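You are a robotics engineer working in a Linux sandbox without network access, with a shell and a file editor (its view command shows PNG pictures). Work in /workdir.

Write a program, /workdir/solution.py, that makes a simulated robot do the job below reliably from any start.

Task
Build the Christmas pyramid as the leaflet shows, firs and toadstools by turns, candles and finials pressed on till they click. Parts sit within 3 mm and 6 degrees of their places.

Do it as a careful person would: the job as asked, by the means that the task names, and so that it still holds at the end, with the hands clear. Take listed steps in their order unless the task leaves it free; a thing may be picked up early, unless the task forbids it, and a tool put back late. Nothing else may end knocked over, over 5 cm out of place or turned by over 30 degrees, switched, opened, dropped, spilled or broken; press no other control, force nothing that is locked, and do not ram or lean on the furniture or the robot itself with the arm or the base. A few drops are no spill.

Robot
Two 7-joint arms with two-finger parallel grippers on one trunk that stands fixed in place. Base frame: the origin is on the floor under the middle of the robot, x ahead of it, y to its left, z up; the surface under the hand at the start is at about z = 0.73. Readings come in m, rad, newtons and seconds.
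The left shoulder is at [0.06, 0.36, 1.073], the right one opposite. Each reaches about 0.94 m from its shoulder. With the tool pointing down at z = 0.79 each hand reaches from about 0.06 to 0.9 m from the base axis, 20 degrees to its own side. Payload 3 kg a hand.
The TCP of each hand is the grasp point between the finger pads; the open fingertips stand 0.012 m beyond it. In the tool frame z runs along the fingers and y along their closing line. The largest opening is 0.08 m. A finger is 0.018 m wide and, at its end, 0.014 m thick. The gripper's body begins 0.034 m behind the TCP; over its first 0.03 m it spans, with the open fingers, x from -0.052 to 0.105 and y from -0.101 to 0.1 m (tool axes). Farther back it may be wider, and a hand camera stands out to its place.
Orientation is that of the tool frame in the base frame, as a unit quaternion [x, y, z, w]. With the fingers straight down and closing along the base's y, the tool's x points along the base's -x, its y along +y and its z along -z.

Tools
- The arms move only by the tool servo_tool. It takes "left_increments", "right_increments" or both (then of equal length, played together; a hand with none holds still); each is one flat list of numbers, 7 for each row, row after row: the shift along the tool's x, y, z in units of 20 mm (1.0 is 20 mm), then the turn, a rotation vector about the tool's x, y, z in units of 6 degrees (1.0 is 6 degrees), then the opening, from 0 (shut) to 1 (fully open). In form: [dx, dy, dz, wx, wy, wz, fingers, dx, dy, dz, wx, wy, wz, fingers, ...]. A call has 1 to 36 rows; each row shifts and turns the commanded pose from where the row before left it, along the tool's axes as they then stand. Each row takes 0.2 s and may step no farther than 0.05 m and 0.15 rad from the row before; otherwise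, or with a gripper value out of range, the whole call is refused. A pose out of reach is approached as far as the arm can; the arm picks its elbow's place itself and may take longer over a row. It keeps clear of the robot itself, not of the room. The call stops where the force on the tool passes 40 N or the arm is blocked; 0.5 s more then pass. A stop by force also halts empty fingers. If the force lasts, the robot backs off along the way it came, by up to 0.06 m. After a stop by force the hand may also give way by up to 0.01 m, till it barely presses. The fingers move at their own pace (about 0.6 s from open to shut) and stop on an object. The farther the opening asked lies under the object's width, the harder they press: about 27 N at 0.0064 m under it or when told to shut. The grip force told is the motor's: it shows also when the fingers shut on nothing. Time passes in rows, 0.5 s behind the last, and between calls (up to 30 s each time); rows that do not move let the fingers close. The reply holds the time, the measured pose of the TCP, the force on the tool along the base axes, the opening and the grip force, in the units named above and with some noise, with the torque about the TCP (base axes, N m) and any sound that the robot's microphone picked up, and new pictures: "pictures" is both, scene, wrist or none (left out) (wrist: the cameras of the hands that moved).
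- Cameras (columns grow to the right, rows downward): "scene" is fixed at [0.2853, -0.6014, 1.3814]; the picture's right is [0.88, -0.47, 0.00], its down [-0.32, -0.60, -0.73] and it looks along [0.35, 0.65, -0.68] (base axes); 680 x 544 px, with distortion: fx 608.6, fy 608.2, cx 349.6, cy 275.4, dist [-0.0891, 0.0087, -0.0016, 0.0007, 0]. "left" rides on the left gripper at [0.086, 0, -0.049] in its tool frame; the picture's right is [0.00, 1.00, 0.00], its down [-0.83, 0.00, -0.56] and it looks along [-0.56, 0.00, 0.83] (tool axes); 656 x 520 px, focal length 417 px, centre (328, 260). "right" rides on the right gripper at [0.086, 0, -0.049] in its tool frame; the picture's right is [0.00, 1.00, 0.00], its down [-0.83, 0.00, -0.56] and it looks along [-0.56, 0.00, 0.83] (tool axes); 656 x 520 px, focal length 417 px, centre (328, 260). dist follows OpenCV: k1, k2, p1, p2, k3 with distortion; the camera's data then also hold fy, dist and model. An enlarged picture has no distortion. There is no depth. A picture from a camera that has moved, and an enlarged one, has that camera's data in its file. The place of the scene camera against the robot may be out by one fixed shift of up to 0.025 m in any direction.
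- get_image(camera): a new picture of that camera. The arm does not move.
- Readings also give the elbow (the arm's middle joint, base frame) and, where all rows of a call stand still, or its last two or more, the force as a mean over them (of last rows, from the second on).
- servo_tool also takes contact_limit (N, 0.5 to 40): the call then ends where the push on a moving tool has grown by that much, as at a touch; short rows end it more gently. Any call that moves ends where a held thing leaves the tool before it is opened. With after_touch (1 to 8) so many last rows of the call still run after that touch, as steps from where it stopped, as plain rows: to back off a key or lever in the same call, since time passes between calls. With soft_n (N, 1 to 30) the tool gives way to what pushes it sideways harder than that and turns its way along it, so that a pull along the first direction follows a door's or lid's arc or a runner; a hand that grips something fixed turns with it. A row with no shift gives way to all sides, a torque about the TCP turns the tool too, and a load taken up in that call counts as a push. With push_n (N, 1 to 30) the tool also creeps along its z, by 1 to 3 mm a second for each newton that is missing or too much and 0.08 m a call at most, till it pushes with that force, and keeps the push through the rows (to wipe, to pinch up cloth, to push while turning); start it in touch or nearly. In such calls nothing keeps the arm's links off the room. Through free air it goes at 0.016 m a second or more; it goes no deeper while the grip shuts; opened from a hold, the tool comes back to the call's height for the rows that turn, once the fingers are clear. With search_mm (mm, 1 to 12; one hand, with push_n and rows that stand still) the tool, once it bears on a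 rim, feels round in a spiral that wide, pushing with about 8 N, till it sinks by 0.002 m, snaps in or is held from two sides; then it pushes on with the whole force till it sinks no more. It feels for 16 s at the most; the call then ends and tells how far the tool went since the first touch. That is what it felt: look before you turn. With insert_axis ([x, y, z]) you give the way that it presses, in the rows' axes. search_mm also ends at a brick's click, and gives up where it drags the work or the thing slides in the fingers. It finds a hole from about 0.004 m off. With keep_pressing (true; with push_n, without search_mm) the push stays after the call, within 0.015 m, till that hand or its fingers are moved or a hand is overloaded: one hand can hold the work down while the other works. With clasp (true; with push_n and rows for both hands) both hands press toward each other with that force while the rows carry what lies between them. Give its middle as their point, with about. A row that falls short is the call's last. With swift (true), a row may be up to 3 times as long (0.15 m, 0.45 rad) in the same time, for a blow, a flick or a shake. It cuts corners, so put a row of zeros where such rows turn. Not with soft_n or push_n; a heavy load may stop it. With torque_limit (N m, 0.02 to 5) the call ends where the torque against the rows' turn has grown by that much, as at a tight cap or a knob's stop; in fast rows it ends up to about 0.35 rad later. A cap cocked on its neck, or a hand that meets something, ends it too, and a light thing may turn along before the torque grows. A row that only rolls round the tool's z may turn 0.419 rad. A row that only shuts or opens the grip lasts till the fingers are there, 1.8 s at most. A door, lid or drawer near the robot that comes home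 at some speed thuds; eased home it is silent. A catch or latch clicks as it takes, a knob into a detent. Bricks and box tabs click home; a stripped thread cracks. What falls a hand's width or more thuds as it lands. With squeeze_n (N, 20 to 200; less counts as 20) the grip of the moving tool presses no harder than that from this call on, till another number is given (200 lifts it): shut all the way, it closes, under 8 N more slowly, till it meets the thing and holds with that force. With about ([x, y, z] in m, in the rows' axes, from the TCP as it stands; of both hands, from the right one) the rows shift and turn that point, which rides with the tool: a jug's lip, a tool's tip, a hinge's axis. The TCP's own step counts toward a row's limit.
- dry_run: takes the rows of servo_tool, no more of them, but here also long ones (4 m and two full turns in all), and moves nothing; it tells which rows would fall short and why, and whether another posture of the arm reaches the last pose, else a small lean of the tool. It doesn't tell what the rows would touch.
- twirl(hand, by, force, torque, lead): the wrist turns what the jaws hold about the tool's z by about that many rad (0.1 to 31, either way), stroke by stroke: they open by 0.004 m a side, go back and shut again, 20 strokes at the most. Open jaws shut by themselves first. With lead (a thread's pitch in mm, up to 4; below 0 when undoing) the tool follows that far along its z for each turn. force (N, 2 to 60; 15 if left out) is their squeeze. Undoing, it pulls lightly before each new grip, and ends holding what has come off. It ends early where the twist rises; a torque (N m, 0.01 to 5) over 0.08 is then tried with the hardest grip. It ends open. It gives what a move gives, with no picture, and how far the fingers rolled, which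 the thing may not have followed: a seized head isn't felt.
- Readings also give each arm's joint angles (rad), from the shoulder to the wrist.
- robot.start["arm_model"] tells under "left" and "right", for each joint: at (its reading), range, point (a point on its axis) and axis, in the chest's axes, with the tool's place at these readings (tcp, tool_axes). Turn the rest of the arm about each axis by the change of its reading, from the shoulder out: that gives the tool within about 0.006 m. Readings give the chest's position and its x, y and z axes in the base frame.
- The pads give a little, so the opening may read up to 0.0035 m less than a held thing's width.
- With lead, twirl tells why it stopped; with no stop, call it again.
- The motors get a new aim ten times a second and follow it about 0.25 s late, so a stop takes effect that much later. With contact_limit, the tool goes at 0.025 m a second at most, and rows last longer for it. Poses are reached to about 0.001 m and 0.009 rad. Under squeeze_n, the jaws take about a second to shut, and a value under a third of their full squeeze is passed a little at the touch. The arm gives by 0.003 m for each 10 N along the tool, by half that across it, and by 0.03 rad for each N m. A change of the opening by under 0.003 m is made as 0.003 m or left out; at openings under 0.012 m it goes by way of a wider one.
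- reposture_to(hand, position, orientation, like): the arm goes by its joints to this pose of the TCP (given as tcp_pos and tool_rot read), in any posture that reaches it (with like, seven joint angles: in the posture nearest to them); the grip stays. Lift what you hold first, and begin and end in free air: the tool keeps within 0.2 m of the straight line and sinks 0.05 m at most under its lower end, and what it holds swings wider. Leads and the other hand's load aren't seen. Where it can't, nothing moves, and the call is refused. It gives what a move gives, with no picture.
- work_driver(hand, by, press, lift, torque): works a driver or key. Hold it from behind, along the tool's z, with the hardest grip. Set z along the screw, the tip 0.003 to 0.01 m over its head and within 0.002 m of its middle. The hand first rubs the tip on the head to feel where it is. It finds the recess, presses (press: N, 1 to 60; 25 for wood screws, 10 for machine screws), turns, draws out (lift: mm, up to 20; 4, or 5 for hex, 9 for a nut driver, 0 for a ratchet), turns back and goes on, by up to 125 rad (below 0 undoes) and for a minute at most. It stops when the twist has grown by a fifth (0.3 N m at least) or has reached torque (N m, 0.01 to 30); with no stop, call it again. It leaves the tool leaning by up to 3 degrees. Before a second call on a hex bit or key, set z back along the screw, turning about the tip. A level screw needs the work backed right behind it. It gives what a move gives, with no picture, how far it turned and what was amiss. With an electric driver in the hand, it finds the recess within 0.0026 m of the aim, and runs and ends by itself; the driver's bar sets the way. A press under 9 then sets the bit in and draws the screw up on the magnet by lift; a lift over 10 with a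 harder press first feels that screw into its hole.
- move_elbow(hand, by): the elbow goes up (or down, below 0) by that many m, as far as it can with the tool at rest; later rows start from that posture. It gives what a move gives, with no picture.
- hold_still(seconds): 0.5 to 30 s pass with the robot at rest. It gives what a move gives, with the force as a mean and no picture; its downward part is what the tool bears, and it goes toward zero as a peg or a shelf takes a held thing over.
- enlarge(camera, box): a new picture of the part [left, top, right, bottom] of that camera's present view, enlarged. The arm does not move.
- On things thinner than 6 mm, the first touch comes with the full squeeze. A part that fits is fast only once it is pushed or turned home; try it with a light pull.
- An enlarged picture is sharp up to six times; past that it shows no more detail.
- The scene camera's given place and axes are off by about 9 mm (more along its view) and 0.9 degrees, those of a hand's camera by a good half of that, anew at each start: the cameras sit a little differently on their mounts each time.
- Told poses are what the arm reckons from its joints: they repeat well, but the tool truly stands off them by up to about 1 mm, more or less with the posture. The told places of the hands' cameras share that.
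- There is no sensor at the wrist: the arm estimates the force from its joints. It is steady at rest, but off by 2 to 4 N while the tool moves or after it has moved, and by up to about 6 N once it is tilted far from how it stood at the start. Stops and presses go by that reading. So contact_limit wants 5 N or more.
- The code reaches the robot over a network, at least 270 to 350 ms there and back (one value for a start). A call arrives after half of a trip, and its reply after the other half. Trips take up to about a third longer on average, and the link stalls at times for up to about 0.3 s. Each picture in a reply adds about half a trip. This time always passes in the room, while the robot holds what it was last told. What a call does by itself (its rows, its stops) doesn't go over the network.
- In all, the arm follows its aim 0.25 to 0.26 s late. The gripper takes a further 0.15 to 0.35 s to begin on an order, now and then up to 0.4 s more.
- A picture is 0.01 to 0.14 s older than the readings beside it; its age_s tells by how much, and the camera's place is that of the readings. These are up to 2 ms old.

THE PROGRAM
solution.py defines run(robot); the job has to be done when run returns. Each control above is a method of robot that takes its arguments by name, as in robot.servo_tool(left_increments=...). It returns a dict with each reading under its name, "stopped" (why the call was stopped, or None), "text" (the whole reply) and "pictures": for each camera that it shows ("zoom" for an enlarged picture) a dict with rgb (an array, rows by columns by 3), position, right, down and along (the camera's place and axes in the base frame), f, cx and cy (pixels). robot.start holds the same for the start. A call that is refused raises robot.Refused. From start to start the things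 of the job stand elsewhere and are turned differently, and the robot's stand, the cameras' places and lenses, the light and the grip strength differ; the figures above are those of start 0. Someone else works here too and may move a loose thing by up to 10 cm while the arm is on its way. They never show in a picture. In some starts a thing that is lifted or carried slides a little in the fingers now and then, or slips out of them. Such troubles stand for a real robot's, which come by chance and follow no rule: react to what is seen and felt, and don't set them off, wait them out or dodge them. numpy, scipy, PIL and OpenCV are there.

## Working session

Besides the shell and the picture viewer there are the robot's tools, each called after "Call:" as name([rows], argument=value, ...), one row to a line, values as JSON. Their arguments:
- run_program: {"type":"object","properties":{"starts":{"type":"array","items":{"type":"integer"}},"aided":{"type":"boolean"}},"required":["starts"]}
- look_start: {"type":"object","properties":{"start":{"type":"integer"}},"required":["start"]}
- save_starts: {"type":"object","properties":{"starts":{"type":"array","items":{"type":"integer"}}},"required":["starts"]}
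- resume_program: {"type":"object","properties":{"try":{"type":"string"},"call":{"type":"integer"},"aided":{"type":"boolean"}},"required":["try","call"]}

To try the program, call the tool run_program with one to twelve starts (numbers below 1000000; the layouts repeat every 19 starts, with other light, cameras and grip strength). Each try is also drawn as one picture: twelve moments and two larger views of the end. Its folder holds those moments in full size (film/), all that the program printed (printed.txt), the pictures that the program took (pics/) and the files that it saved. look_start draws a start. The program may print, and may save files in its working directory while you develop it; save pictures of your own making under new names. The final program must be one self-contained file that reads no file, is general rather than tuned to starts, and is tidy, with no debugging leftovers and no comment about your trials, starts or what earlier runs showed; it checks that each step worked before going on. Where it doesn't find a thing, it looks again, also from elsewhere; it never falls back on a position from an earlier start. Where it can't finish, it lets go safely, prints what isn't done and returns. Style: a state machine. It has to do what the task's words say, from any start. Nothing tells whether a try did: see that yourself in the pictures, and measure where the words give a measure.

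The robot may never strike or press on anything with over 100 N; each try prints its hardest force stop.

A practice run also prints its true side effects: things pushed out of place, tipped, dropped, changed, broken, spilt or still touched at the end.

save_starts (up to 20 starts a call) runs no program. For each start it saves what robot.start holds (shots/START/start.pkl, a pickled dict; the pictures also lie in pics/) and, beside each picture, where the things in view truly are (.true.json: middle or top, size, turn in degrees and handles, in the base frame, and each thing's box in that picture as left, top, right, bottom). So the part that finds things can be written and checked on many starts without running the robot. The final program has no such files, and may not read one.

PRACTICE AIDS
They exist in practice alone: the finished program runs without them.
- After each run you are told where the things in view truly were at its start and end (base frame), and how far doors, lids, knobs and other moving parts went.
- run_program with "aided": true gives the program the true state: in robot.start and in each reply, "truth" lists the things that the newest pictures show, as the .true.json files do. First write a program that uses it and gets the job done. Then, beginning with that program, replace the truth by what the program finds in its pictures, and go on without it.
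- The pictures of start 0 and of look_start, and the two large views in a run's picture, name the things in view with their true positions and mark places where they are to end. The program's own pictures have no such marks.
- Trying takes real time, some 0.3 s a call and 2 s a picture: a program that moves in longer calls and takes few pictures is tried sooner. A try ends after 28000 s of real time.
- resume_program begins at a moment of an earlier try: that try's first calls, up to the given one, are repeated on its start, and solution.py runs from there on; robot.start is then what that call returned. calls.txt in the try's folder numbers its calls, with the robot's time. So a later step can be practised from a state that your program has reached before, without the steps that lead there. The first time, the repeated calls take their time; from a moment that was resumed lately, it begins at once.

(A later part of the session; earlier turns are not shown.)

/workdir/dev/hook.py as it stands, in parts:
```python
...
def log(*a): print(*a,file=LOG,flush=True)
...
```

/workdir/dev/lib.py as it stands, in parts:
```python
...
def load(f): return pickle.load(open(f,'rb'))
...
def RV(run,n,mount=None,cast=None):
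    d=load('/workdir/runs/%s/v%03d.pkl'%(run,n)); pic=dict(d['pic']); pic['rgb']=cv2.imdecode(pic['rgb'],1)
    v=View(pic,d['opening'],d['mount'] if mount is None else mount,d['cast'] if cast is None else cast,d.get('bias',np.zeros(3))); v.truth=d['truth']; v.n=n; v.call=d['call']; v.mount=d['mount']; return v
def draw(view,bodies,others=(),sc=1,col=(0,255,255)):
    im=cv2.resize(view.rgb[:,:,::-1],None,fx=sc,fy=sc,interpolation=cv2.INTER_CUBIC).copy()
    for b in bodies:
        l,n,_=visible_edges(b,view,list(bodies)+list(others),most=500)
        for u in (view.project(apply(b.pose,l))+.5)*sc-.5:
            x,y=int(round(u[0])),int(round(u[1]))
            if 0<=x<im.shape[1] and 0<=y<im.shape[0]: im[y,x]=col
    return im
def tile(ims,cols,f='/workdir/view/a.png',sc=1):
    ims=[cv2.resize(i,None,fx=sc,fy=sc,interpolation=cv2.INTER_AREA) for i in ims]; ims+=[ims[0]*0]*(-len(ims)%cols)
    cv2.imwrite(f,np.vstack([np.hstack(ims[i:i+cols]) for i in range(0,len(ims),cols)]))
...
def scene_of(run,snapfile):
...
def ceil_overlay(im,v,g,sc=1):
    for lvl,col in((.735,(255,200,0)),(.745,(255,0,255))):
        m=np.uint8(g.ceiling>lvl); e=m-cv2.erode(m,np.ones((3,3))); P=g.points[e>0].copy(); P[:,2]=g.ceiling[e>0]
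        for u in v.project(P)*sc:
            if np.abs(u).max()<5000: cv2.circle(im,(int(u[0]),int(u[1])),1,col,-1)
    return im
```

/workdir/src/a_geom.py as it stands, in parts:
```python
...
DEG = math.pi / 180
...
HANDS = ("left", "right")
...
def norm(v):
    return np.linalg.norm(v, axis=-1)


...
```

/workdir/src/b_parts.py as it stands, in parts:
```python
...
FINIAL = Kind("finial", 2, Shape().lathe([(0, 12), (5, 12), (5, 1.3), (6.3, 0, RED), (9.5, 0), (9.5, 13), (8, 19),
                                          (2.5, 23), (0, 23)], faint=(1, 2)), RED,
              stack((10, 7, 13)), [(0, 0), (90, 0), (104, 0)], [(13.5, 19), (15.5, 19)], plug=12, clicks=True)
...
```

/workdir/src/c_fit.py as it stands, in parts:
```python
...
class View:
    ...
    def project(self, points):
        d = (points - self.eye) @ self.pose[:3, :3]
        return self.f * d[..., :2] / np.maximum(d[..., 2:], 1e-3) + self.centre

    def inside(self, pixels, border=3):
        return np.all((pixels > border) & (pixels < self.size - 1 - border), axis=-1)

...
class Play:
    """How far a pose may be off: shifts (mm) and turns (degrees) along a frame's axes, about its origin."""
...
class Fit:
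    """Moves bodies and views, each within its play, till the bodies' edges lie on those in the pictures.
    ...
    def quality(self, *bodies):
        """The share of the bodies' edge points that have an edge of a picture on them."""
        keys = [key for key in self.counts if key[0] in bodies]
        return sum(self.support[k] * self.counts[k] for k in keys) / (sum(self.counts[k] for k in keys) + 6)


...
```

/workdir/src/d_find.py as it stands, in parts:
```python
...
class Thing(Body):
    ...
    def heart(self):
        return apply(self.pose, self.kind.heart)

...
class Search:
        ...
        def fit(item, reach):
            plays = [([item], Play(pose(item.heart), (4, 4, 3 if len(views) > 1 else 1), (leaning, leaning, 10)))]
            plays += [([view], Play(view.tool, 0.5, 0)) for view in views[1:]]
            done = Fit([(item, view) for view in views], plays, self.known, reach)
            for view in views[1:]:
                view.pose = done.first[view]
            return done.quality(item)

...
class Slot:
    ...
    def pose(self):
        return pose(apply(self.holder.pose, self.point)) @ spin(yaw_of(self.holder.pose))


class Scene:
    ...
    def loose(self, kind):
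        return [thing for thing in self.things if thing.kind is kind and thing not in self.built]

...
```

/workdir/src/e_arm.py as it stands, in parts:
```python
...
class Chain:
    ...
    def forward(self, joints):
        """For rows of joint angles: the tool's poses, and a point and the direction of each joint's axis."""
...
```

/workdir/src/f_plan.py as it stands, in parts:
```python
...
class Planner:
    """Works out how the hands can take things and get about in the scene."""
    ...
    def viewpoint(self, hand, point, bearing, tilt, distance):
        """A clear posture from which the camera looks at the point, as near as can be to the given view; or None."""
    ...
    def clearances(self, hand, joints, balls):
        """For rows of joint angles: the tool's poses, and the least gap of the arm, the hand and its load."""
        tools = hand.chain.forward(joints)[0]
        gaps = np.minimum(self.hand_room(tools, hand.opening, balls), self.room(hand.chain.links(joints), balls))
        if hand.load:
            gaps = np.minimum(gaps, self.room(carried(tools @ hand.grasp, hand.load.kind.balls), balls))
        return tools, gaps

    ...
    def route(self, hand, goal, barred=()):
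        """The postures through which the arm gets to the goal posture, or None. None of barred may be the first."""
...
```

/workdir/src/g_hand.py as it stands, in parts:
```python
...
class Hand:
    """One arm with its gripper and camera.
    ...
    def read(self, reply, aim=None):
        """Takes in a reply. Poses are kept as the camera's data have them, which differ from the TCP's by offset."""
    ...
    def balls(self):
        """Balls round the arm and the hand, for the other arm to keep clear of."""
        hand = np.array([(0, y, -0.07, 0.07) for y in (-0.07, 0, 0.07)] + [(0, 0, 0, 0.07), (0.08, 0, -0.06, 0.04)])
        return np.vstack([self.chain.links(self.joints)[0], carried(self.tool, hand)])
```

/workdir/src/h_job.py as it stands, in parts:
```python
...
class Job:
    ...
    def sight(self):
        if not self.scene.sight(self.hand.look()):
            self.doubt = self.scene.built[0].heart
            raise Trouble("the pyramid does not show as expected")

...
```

View /workdir/view/a.png

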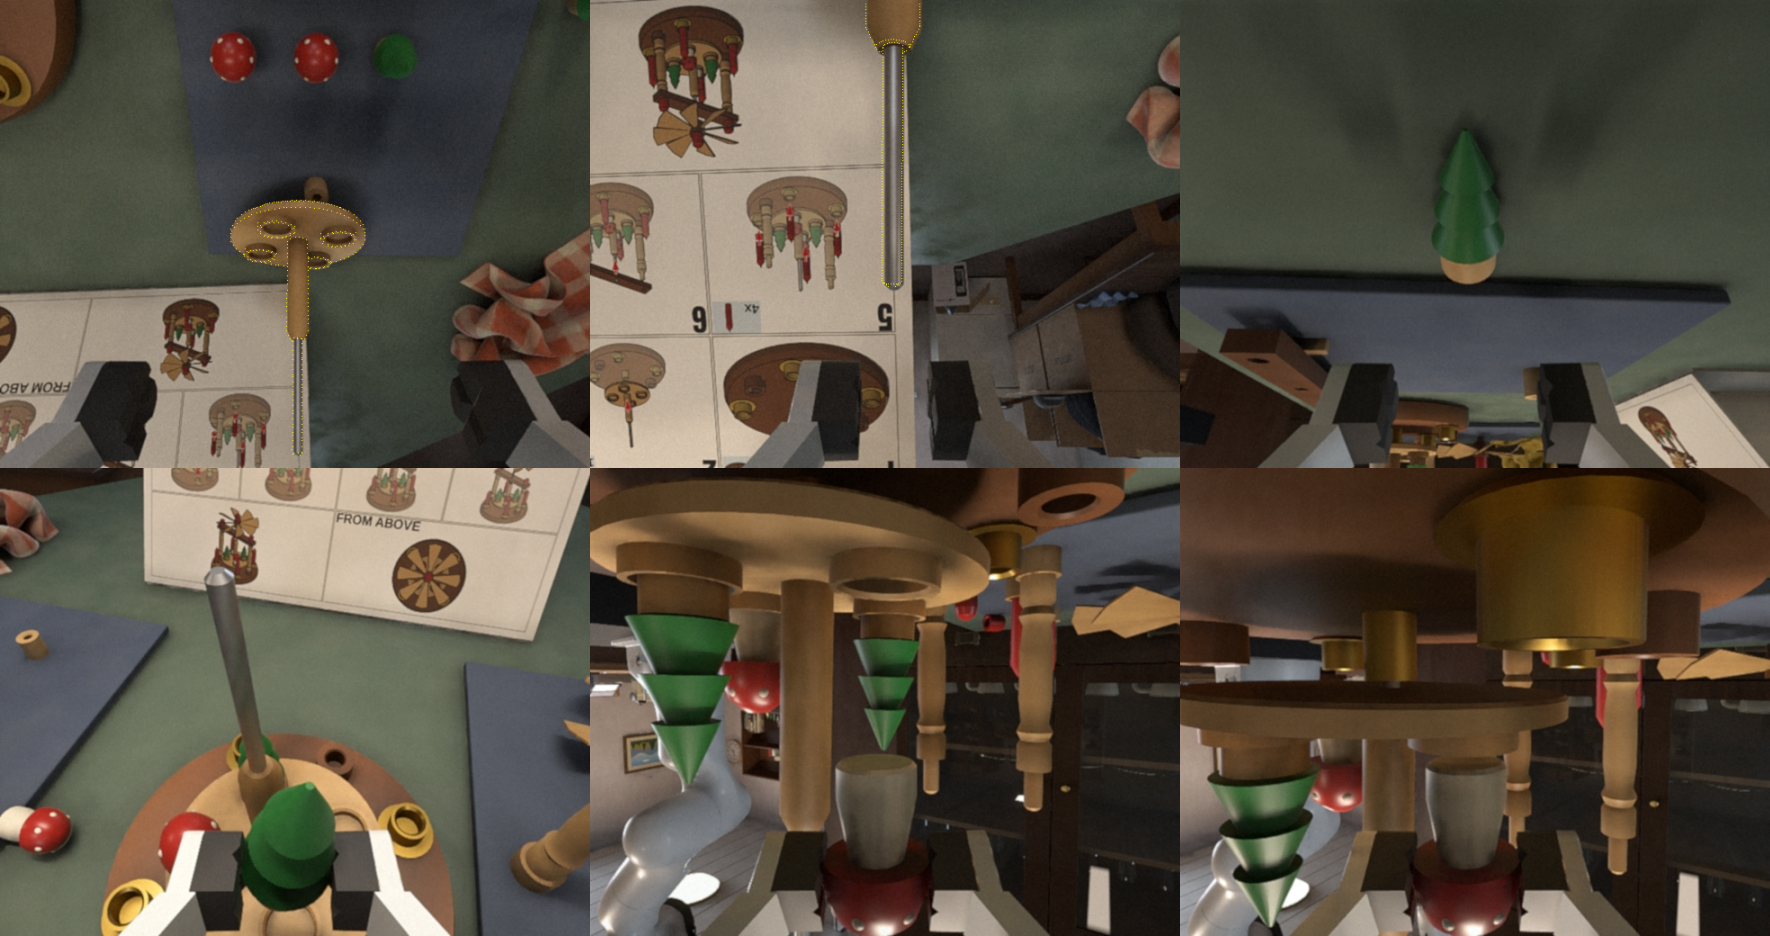

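```bash
cd /workdir && export OMP_NUM_THREADS=1 OPENBLAS_NUM_THREADS=1; grep -n "INSPECT" runs/016_start40/log.txt; awk '/^INSPECT/{p=1} p' runs/016_start40/log.txt | grep -v "swing\|^CONVEY\|^LIFT\|^RECOVER\|^GRIP\|^RELEASE\|^CHOOSE\|^INSERT\|lim None\|^    height\|lag" | cut -c1-170 | grep -v "confirm [^f]\|confirm f[^i]\|confirm fin" | sed -n 1,50p;  awk '/^REVIEW t=428/{p=1} p' runs/016_start40/log.txt | grep "sight\|plan" | head -12| cut -c1-170; ls runs/016_start40 | grep "s14[789]\|s15[01]"
```

```text
935:INSPECT t=786 call 327 view 119
INSPECT t=786 call 327 view 119
    confirm fir v[120, 121] score 0.67 moved [-6.4 -3.3  0.5] 
    confirm fir v[120, 121] score 0.73 moved [3.6 0.2 0.6] 
    forgot ['fir'] missing ['fir']
   cpu 3.2
SEARCH t=796 call 332 view 121
    confirm fir v[122, 123, 124, 125, 126, 127, 128, 129, 130, 131] score 0.85 moved [ 0.1 -0.6 -0.3] 
    forgot [] missing []
     fir 0.59 [647.5 -61.3 778. ] axis [-1.1 -2.5  9.6] err [-1.4 -3.4 -5.1] tilt 16/0 z0 52
   cpu 7.8
  TROUBLE no way is free to move the fir
REVIEW t=831 call 354 view 131
    confirm fir v[132, 133, 134] score 0.60 moved [ 0.4 -1.2 -0.2] 
    confirm fir v[132, 133, 134] score 0.45 moved [-0.8  1.4 -4.3] 
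    forgot ['fir'] missing []
     fir 0.55 [656.7 -53.8 755.1] axis [-0.9 -1.9  9.8] err [  8.2   5.8 -27.5] tilt 12/0 z0 52
   cpu 2.8
  TROUBLE no way is free to move the fir
REVIEW t=846 call 360 view 134
    confirm fir v[135, 136, 137] score 0.58 moved [ 0.5 -1.2  0.1] 
    confirm fir v[135, 136, 137] score 0.58 moved [0.2 1.6 1.6] 
    forgot ['fir'] missing ['fir']
   cpu 3.0
SEARCH t=860 call 367 view 137
    confirm fir v[138, 139, 140, 141, 142, 143, 144, 145, 146, 147] score 0.85 moved [1.5 0.1 0.6] 
    confirm fir v[138, 139, 140, 141, 142, 143, 144, 145, 146, 147] score 0.85 moved [1.6 0.1 0.6] 
    forgot [] missing ['fir']
   cpu 16.2
SEARCH t=897 call 389 view 147
    confirm fir v[148, 149, 150, 151, 152, 153, 154, 155, 156, 157] score 0.68 moved [-0.7 -0.8  0.6] 
    confirm fir v[148, 149, 150, 151, 152, 153, 154, 155, 156, 157] score 0.69 moved [-0.7 -0.8  0.4] 
    forgot [] missing ['fir']
   cpu 12.6
SEARCH t=946 call 410 view 157
    forgot [] missing ['fir']
GIVE_UP t=946 call 410 view 157
FINISH t=946 call 410 view 157
  plan toadstool left cost 1.2 twist 0 slot tilts 34/45 low at [-5.1  0.  29.1] open 39
    sight v76 True q 0.84 [-1.8 -1.   0.6] err [-1.7 -0.6  0.6] tilt 0/0 z0 0 tt lean [-6.6 -1. ] yaw 151
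    sight v77 True q 0.79 [ 0.2 -0.6  0.4] err [-1.4 -1.1  1. ] tilt 0/0 z0 0 tt lean [-7.2 -0.4] yaw 151
    sight v78 True q 0.86 [-0.1  0.4 -0.2] err [-1.6 -0.8  0.7] tilt 0/0 z0 0 tt lean [ 0.5 -0.6] yaw 150
  plan pillar right cost 0.1 twist 0 slot tilts 0/0 low at [  0.   0. 120.] open 31
    sight v80 True q 0.67 [ 2.1  1.8 -2.3] err [ 0.5  0.8 -1.6] tilt 1/0 z0 0 tt lean [-0.6 -0.3] yaw 151
    sight v81 True q 0.82 [-0.3 -0.8  0.5] err [ 0.   0.1 -1.1] tilt 1/0 z0 0 tt lean [1.3 1.2] yaw 151
    sight v82 True q 0.85 [-0.4  0.5 -0.1] err [-0.2  0.5 -1.1] tilt 1/0 z0 0 tt lean [0.6 0.1] yaw 151
  plan pillar right cost 0.1 twist 0 slot tilts 0/0 low at [  0.   0. 120.] open 31
    sight v84 True q 0.92 [ 0.8 -0.5 -0.9] err [ 0.6  0.2 -2. ] tilt 0/0 z0 0 tt lean [1.6 0. ] yaw 151
    sight v85 True q 0.88 [-0.  -0.4 -0. ] err [ 0.5 -0.2 -2.1] tilt 0/0 z0 0 tt lean [1.7 0.4] yaw 151
    sight v86 True q 0.90 [-0.   0.4  0.1] err [ 0.5  0.1 -2. ] tilt 0/0 z0 0 tt lean [1.5 0. ] yaw 151
s147_aim.pkl
s149_recover.pkl
s150_choose.pkl
s150_convey.pkl
s150_recover.pkl
s150_review.pkl
s151_aim.pkl
```

```bash
cd /workdir && export OMP_NUM_THREADS=1 OPENBLAS_NUM_THREADS=1; sed -n 935,958p runs/016_start40/log.txt | cut -c1-120 | grep -v swing; cat > /tmp/v.py <<'EOF'
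exec(open('/workdir/dev/lib.py').read())
ims=[]
sc,S=scene_of('016_start40','s147_aim')
for n in (62,63):
    v=RV('016_start40',n); held=sc.things[S['hands'][0][4]]; held.pose=v.tool@S['hands'][0][3]
    if n==62: print(sc.sight(v))
    else:
        foot=sc.built[0]; fit=Fit([(t,v) for t in sc.built],[(sc.built,Play(foot.pose,(4,4,1),(.15,.15,3)))],sc.things); print([(t.kind.name,round(fit.quality(t),2),fit.counts[t,v]) for t in sc.built])
    ims.append(draw(v,sc.built,sc.things,sc=1.3))
tile(ims,2)
# route
sc,S=scene_of('016_start40','s150_review')
H=[Hand(types.SimpleNamespace(start=load('/workdir/shots/2/start.pkl')),h) for h in HANDS]; P=Planner(sc,H)
for h,(j,m,c,g,l,w,jw) in zip(H,S['hands']):
    h.joints=j; h.tool=h.chain.forward(j)[0][0]; h.grasp=g; h.load=None if l is None else sc.things[l]; h.opening=w if h.load else jw
h=H[0]; pt=np.append(sc.built[0].heart[:2],.75); print(h.joints*10,h.tool[:3,3]*1e3)
for b in(-50,0,40):
    j=P.viewpoint(h,pt,b*DEG,-10*DEG,.32); r=P.route(h,j); print(b,j*10,h.chain.forward(j)[0][0,:3,3]*1e3,None if r is None else len(r), P.clearances(h,np.array([h.joints,j]),np.vstack([sc.balls(h.load),H[1].balls()]))[1]*1e3)
EOF
python3 /tmp/v.py
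```

```text
INSPECT t=786 call 327 view 119
   #328 servo r rows 1 lim None -> z 276.3 F [0.7, -0.1, -0.9] open 80.0  
    confirm foot v[120, 121] score 0.49 moved [1.9 0.5 0.3] 
    confirm fir v[120, 121] score 0.67 moved [-6.4 -3.3  0.5] 
    confirm toadstool v[120, 121] score 0.37 moved [3.1 2.5 2.8] 
    confirm fir v[120, 121] score 0.73 moved [3.6 0.2 0.6] 
    confirm pillar v[120, 121] score 0.84 moved [-0.6 -1.   1. ] 
    confirm candle v[120, 121] score 0.50 moved [-2.6 -1.3 -0.5] 
    confirm candle v[120, 121] score 0.74 moved [-2.6 -1.5 -0.6] 
    confirm candle v[120, 121] score 0.81 moved [-1.3 -1.3  1.5] 
    confirm candle v[120, 121] score 0.74 moved [-1.7 -1.2  0.4] 
    confirm vane wheel v[120, 121] score 0.82 moved [1.2 0.1 0.3] 
    forgot ['fir'] missing ['fir']
   cpu 3.2
CHOOSE t=796 call 332 view 121
SEARCH t=796 call 332 view 121
True
[('foot', 0.68, 307), ('turntable', 0.89, 400), ('fir', 0.69, 326), ('toadstool', 0.86, 81), ('fir', 0.0, 1)]
[  3.3   9.8  -0.1  12.5  10.4  14.  -22.3] [671.7 -17.4 860. ]
-50 [ 6.5  4.7 -0.8 16.2 -0.2 12.2 -2.9] [600.7  11.1 978.6] None [ 8.1 48. ]
0 [ 6.7  4.8 -0.6 16.1  1.4 12.   5.5] [581.1 -31.1 978.6] None [ 8.1 47. ]
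40 [ 4.7  5.3  2.  15.7  0.8 10.9 13.1] [593.9 -66.5 978.6] None [ 8.1 47.5]
```

View /workdir/view/a.png

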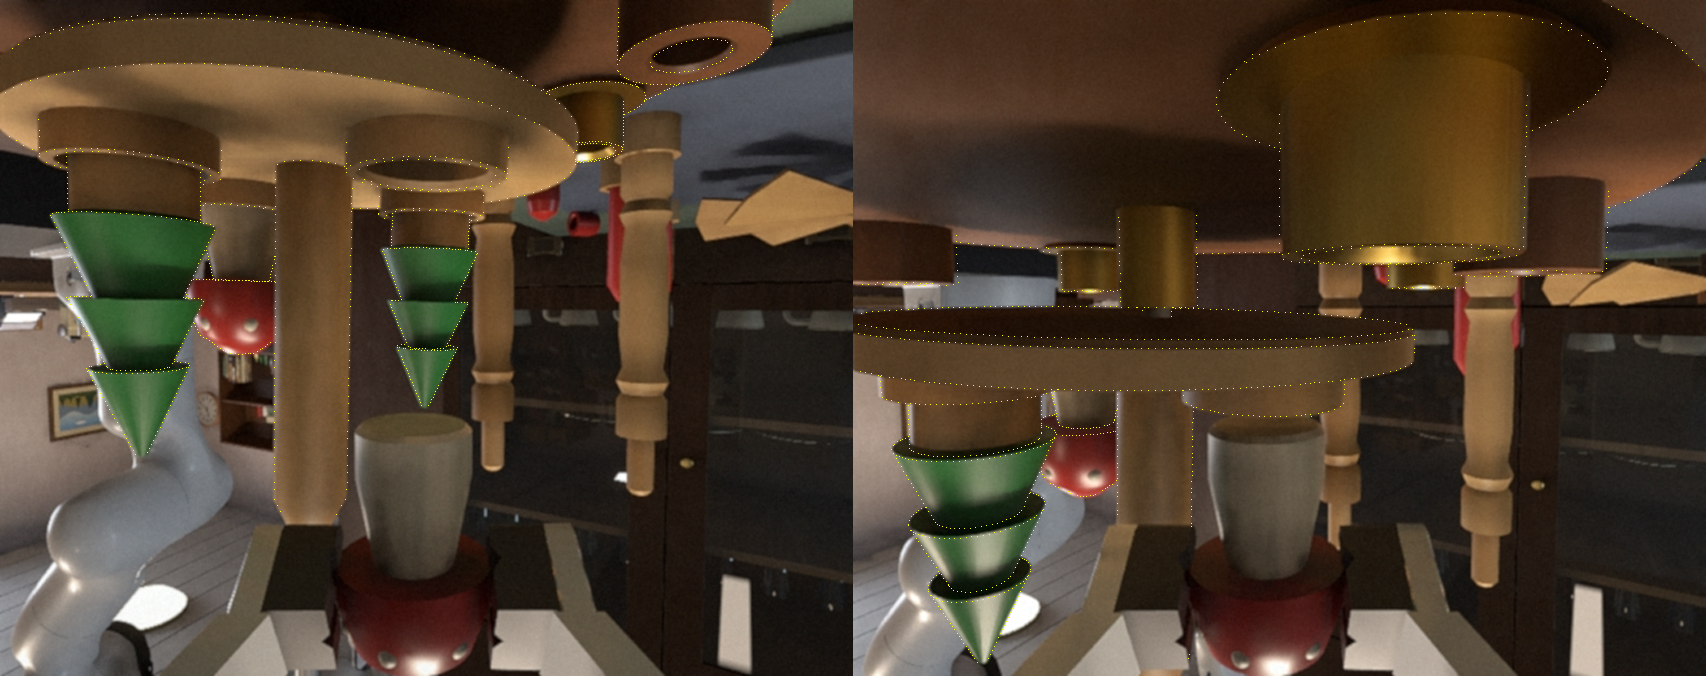

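```bash
cd /workdir && export OMP_NUM_THREADS=1 OPENBLAS_NUM_THREADS=1; sed -n 1,40p runs/016_start38/log.txt | grep finial; grep -n "plan finial\|TROUBLE" runs/016_start43/log.txt;  ls runs/016_start38 | grep choose | tail -22 | head -9 | tr '\n' ' '; cat > /tmp/v.py <<'EOF'
exec(open('/workdir/dev/lib.py').read())
ims=[]
for run in ('016_start38','016_start43'):
    sc,S=scene_of(run,'s022_choose')
    for f in sc.loose(FINIAL):
        vs=[RV(run,n) for n in range(13,23)]; v=min([v for v in vs if v.inside(v.project(f.heart),50)],key=lambda v:norm(v.eye-f.heart)+3e-4*norm(v.project(f.heart)-v.centre))
        im=draw(v,[f]+sc.rings,sc=4); ceil_overlay(im,v,sc.ground,4); x,y=(v.project(f.heart)*4).astype(int); ims.append(im[y-200:y+200,x-200:x+200]); print(f.heart*1e3,f.pose[:3,2]*10,sc.ground.read(sc.ground.offboard,f.heart)*1e3)
tile(ims,4)
EOF
python3 /tmp/v.py
```

```text
     finial 0.94 [ 566.6 -352.1  743.2] axis [-8.7  4.  -3. ] err [-0.3  0.5  0.8] tilt 107/104 z0 -4
     finial 0.86 [ 518.1 -207.8  750.5] axis [ 9.9  1.7 -0.1] err [-0.6  0.2  1.4] tilt 90/90 z0 10
586:  plan finial right cost 2.5 twist 0 slot tilts 13/75 up at [-8.4  0.  14.3] open 31
632:  plan finial left cost 0.2 twist 0 slot tilts 0/0 up at [ 0.  0. 35.] open 0
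644:  plan finial right cost 5.1 twist 0 slot tilts 11/75 low at [-8.4  0.  16.3] open 22
654:  TROUBLE the fingers met something 3 mm over the grasp
658:  plan finial right cost 6.3 twist 0 slot tilts 1/90 up at [-8.5  0.  15.5] open 25
667:  TROUBLE the fingers met something 6 mm over the grasp
671:  plan finial right cost 7.2 twist 0 slot tilts 1/90 up at [-8.5  0.  13.5] open 22
680:  TROUBLE the fingers met something 5 mm over the grasp
684:  plan finial right cost 7.2 twist 0 spot tilts 1/0 low at [-8.5  0.  11.5] open 35
711:  plan finial right cost 3.1 twist 0 slot tilts 15/75 low at [-8.4  0.  14.3] open 31
s032_choose.pkl s044_choose.pkl s056_choose.pkl s069_choose.pkl s081_choose.pkl s089_choose.pkl s102_choose.pkl s114_choose.pkl s125_choose.pkl [ 557.4 -347.8  740. ] [-8.7  4.  -3. ] 24.999998
[ 528.6 -206.   750.4] [ 9.9  1.7 -0.1] 0.0
[573.5 -72.9 740.9] [9.5 3.1 0.3] 49.999996
[ 648.8 -300.3  738.8] [ 9.4 -3.3  0.7] 27.5
```

View /workdir/view/a.png

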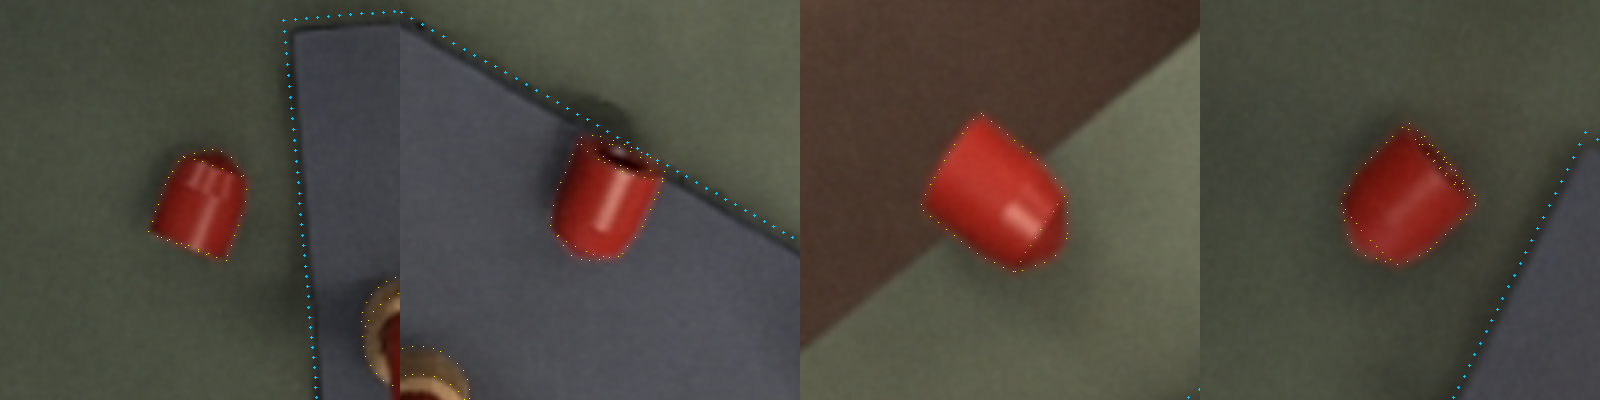

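```bash
cd /workdir && cat > dev/stats.py <<'EOF'
import re,sys,glob,collections,numpy as np
Q=collections.defaultdict(list)
for pat in sys.argv[1:]:
  for f in sorted(glob.glob('/workdir/runs/%s*/log.txt'%pat)):
    kind=state=None
    for l in open(f):
        m=re.match(r'  plan (\w+)',l)
        if m: kind=m.group(1); slot=' slot ' in l
        m=re.match(r'([A-Z_]+) t=',l)
        if m: state=m.group(1)
        m=re.match(r'    refit v(\d+) q ([\d.]+)',l)
        if m: Q[state,kind].append((float(m.group(2)),f.split('/')[3][1:3]+'_'+f.split('start')[1].split('/')[0]+':'+m.group(1)))
        m=re.match(r'    sight v(\d+) \w+ q ([\d.]+)',l)
        if m: Q['sight',state].append((float(m.group(2)),f.split('/')[3][1:3]+'_'+f.split('start')[1].split('/')[0]+':'+m.group(1)))
        m=re.match(r'    confirm (\w+).* v\[(\d+)\] score ([\d.]+)',l)
        if m: Q['close',m.group(1)].append((float(m.group(3)),f.split('/')[3][1:3]+'_'+f.split('start')[1].split('/')[0]+':'+m.group(2)))
for k in sorted(Q):
    v=sorted(Q[k]); print(k,len(v),'med %.2f'%v[len(v)//2][0],' '.join('%.2f(%s)'%x for x in v[:4]))
EOF
python3 dev/stats.py 014 016
```

```text
('AIM', 'beam') 25 med 0.96 0.93(14_27:78) 0.94(14_27:77) 0.94(16_42:80) 0.94(16_43:78)
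('AIM', 'candle') 82 med 0.94 0.81(16_42:74) 0.83(14_51:72) 0.84(14_51:71) 0.85(16_38:66)
('AIM', 'finial') 33 med 0.92 0.84(14_26:88) 0.85(16_43:93) 0.87(14_26:87) 0.87(16_40:113)
('AIM', 'fir') 48 med 0.88 0.41(16_40:47) 0.43(16_40:45) 0.45(16_40:46) 0.45(16_40:48)
('AIM', 'foot') 10 med 0.75 0.38(14_20:24) 0.55(16_40:28) 0.69(14_51:24) 0.72(14_26:24)
('AIM', 'pillar') 37 med 0.89 0.49(16_43:49) 0.86(14_27:53) 0.86(16_40:85) 0.86(16_43:55)
('AIM', 'toadstool') 46 med 0.89 0.81(16_42:50) 0.83(14_51:36) 0.83(16_40:40) 0.84(16_43:35)
('AIM', 'turntable') 18 med 0.88 0.79(16_40:31) 0.81(16_40:32) 0.86(14_51:27) 0.86(16_42:32)
('AIM', 'vane') 14 med 0.65 0.56(16_42:91) 0.58(16_42:92) 0.61(14_27:89) 0.62(14_20:99)
('CHECK', 'beam') 8 med 0.96 0.93(14_27:79) 0.94(16_38:79) 0.94(16_43:79) 0.95(14_20:82)
('CHECK', 'candle') 36 med 0.92 0.84(14_51:73) 0.87(16_38:74) 0.89(16_38:70) 0.89(16_40:94)
('CHECK', 'finial') 18 med 0.86 0.66(14_27:87) 0.73(16_47:86) 0.74(14_26:96) 0.76(14_20:96)
('CHECK', 'fir') 19 med 0.96 0.62(16_40:50) 0.77(14_20:46) 0.94(14_27:33) 0.94(16_40:58)
('CHECK', 'foot') 10 med 0.89 0.31(14_20:25) 0.88(16_44:25) 0.89(14_27:25) 0.89(16_40:29)
('CHECK', 'pillar') 18 med 0.90 0.85(16_42:59) 0.86(14_20:58) 0.86(16_43:56) 0.87(14_26:63)
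('CHECK', 'toadstool') 21 med 0.93 0.37(16_40:71) 0.60(16_47:48) 0.90(16_42:41) 0.91(16_40:41)
('CHECK', 'turntable') 9 med 0.85 0.77(16_40:33) 0.80(16_42:33) 0.85(14_27:29) 0.85(16_38:29)
('CHECK', 'vane') 7 med 0.74 0.67(16_42:93) 0.69(16_47:94) 0.72(16_43:99) 0.74(14_26:102)
('close', 'beam') 10 med 0.98 0.98(14_20:78) 0.98(14_26:80) 0.98(14_26:81) 0.98(14_27:75)
('close', 'candle') 36 med 0.85 0.69(14_27:63) 0.77(16_42:73) 0.78(16_40:99) 0.81(14_20:59)
('close', 'finial') 24 med 0.92 0.81(16_43:92) 0.85(16_40:112) 0.85(16_43:86) 0.86(14_20:87)
('close', 'fir') 20 med 0.97 0.19(16_40:51) 0.86(14_51:40) 0.92(16_43:30) 0.94(14_20:33)
('close', 'foot') 12 med 0.77 0.64(16_40:23) 0.67(16_44:23) 0.70(16_42:23) 0.73(14_27:23)
('close', 'pillar') 18 med 0.89 0.83(16_42:52) 0.84(16_43:53) 0.86(14_26:56) 0.86(16_42:56)
('close', 'toadstool') 21 med 0.95 0.79(16_40:75) 0.80(14_26:52) 0.80(14_27:47) 0.92(16_43:44)
('close', 'turntable') 23 med 0.00 0.00(16_44:30) 0.00(16_44:34) 0.00(16_44:38) 0.00(16_44:42)
('close', 'vane') 7 med 0.72 0.67(16_47:91) 0.69(16_42:90) 0.72(14_20:97) 0.72(14_27:88)
('sight', 'AIM') 296 med 0.90 0.41(16_40:66) 0.43(16_40:65) 0.44(16_40:63) 0.52(16_40:64)
('sight', 'APPROACH') 12 med 0.87 0.77(16_42:42) 0.81(16_43:38) 0.82(14_51:38) 0.84(14_27:38)
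('sight', 'CHECK') 129 med 0.91 0.69(16_47:56) 0.70(14_20:46) 0.72(16_40:58) 0.72(16_43:99)
('sight', 'TWIST') 9 med 0.85 0.65(16_40:60) 0.69(14_26:39) 0.77(16_42:43) 0.81(14_20:42)
```

```bash
cd /workdir && export OMP_NUM_THREADS=1 OPENBLAS_NUM_THREADS=1; grep -B8 -A12 "refit v49" runs/016_start43/log.txt | cut -c1-160 | grep -v swing; grep -A3 "refit v48" runs/016_start47/log.txt | cut -c1-160; ls runs/016_start43 runs/016_start40 runs/016_start42| grep aim | tr '\n' ' '
```

```text
   #102 servo l rows 14 lim 8 -> z 132.1 F [-0.2, 0.1, 1.6] open 30.8  
   #103 servo l rows 1 lim None -> z 131.8 F [-0.3, 0.0, 1.6] open 17.5  
LIFT t=280 call 103 view 48
   #104 servo l rows 8 lim None -> z 195.3 F [0.1, -0.8, 0.6] open 8.6  
CONVEY t=282 call 104 view 48
AIM t=285 call 105 view 48
   #106 servo l rows 1 lim None -> z 208.9 F [-0.3, -0.8, 0.8] open 8.6  
    refit v49 q 0.49 [-1.9  0.2 14.8] [-0.3  1.2 -0. ] err [ 2.  -1.4 21.3] tilt 1/0 z0 53
    sight v49 True q 0.86 [ 1.3 -0.3 -0.2] err [ 1.2 -0.9  0.2] tilt 0/0 z0 0 tt lean [ 0.2 -0.5] yaw 135
    lag [-0.2 -0.1  0.1] off [-1.1  1.2 48.4]
   #107 servo l rows 7 lim 8 -> z 180.6 F [-0.3, -0.8, 6.8] open 8.6  
    refit v50 q 0.94 [ 2.5  0.1 20.3] [ 0.4 -0.6 -0. ] err [ 1.8 -0.5  0.1] tilt 1/1 z0 25
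    sight v50 True q 0.88 [-0.   0.2 -0. ] err [ 1.1 -0.8  0.2] tilt 0/0 z0 0 tt lean [-0.4 -0.7] yaw 135
    lag [-0.3  0.1 -2. ] off [-0.4 -0.2  0.2]
   #108 servo l rows 5 lim 8 -> z 196.5 F [0.3, -1.8, -0.4] open 8.6  
    refit v51 q 0.96 [-0.9 -0.1  0.6] [-0.2  0.5  0. ] err [ 2.  -1.2  0.1] tilt 0/0 z0 41
    sight v51 True q 0.88 [ 0.1 -0.1  0.1] err [ 1.2 -0.9  0.2] tilt 0/0 z0 0 tt lean [-0.3 -0.7] yaw 135
    lag [ 0.4 -0.6  0.9] off [-0.8  0.5 15.2]
INSERT t=292 call 108 view 51
    height 15.2
    refit v48 q 0.60 [ 2.2 -2.   0.7] [ 0.6 -1.9 -1.5] err [0.4 0.4 0.2] tilt 2/2 z0 50
   toadstool err [0.4 0.4 0.2] tilt 2/2 z0 50
   off slot [0.6 1.4 1.8]
CHOOSE t=269 call 104 view 48
s041_aim.pkl s052_aim.pkl s064_aim.pkl s075_aim.pkl s087_aim.pkl s093_aim.pkl s099_aim.pkl s104_aim.pkl s125_aim.pkl s147_aim.pkl s151_aim.pkl s155_aim.pkl s166_aim.pkl s183_aim.pkl s196_aim.pkl s208_aim.pkl s221_aim.pkl s236_aim.pkl s251_aim.pkl s265_aim.pkl s279_aim.pkl s293_aim.pkl s308_aim.pkl s322_aim.pkl s040_aim.pkl s051_aim.pkl s063_aim.pkl s076_aim.pkl s096_aim.pkl s107_aim.pkl s119_aim.pkl s131_aim.pkl s145_aim.pkl s161_aim.pkl s177_aim.pkl s191_aim.pkl s207_aim.pkl s221_aim.pkl s236_aim.pkl s252_aim.pkl s028_aim.pkl s039_aim.pkl s050_aim.pkl s062_aim.pkl s082_aim.pkl s093_aim.pkl s105_aim.pkl s118_aim.pkl s132_aim.pkl s137_aim.pkl s152_aim.pkl s167_aim.pkl s180_aim.pkl s195_aim.pkl s209_aim.pkl s241_aim.pkl s251_aim.pkl s265_aim.pkl 
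```

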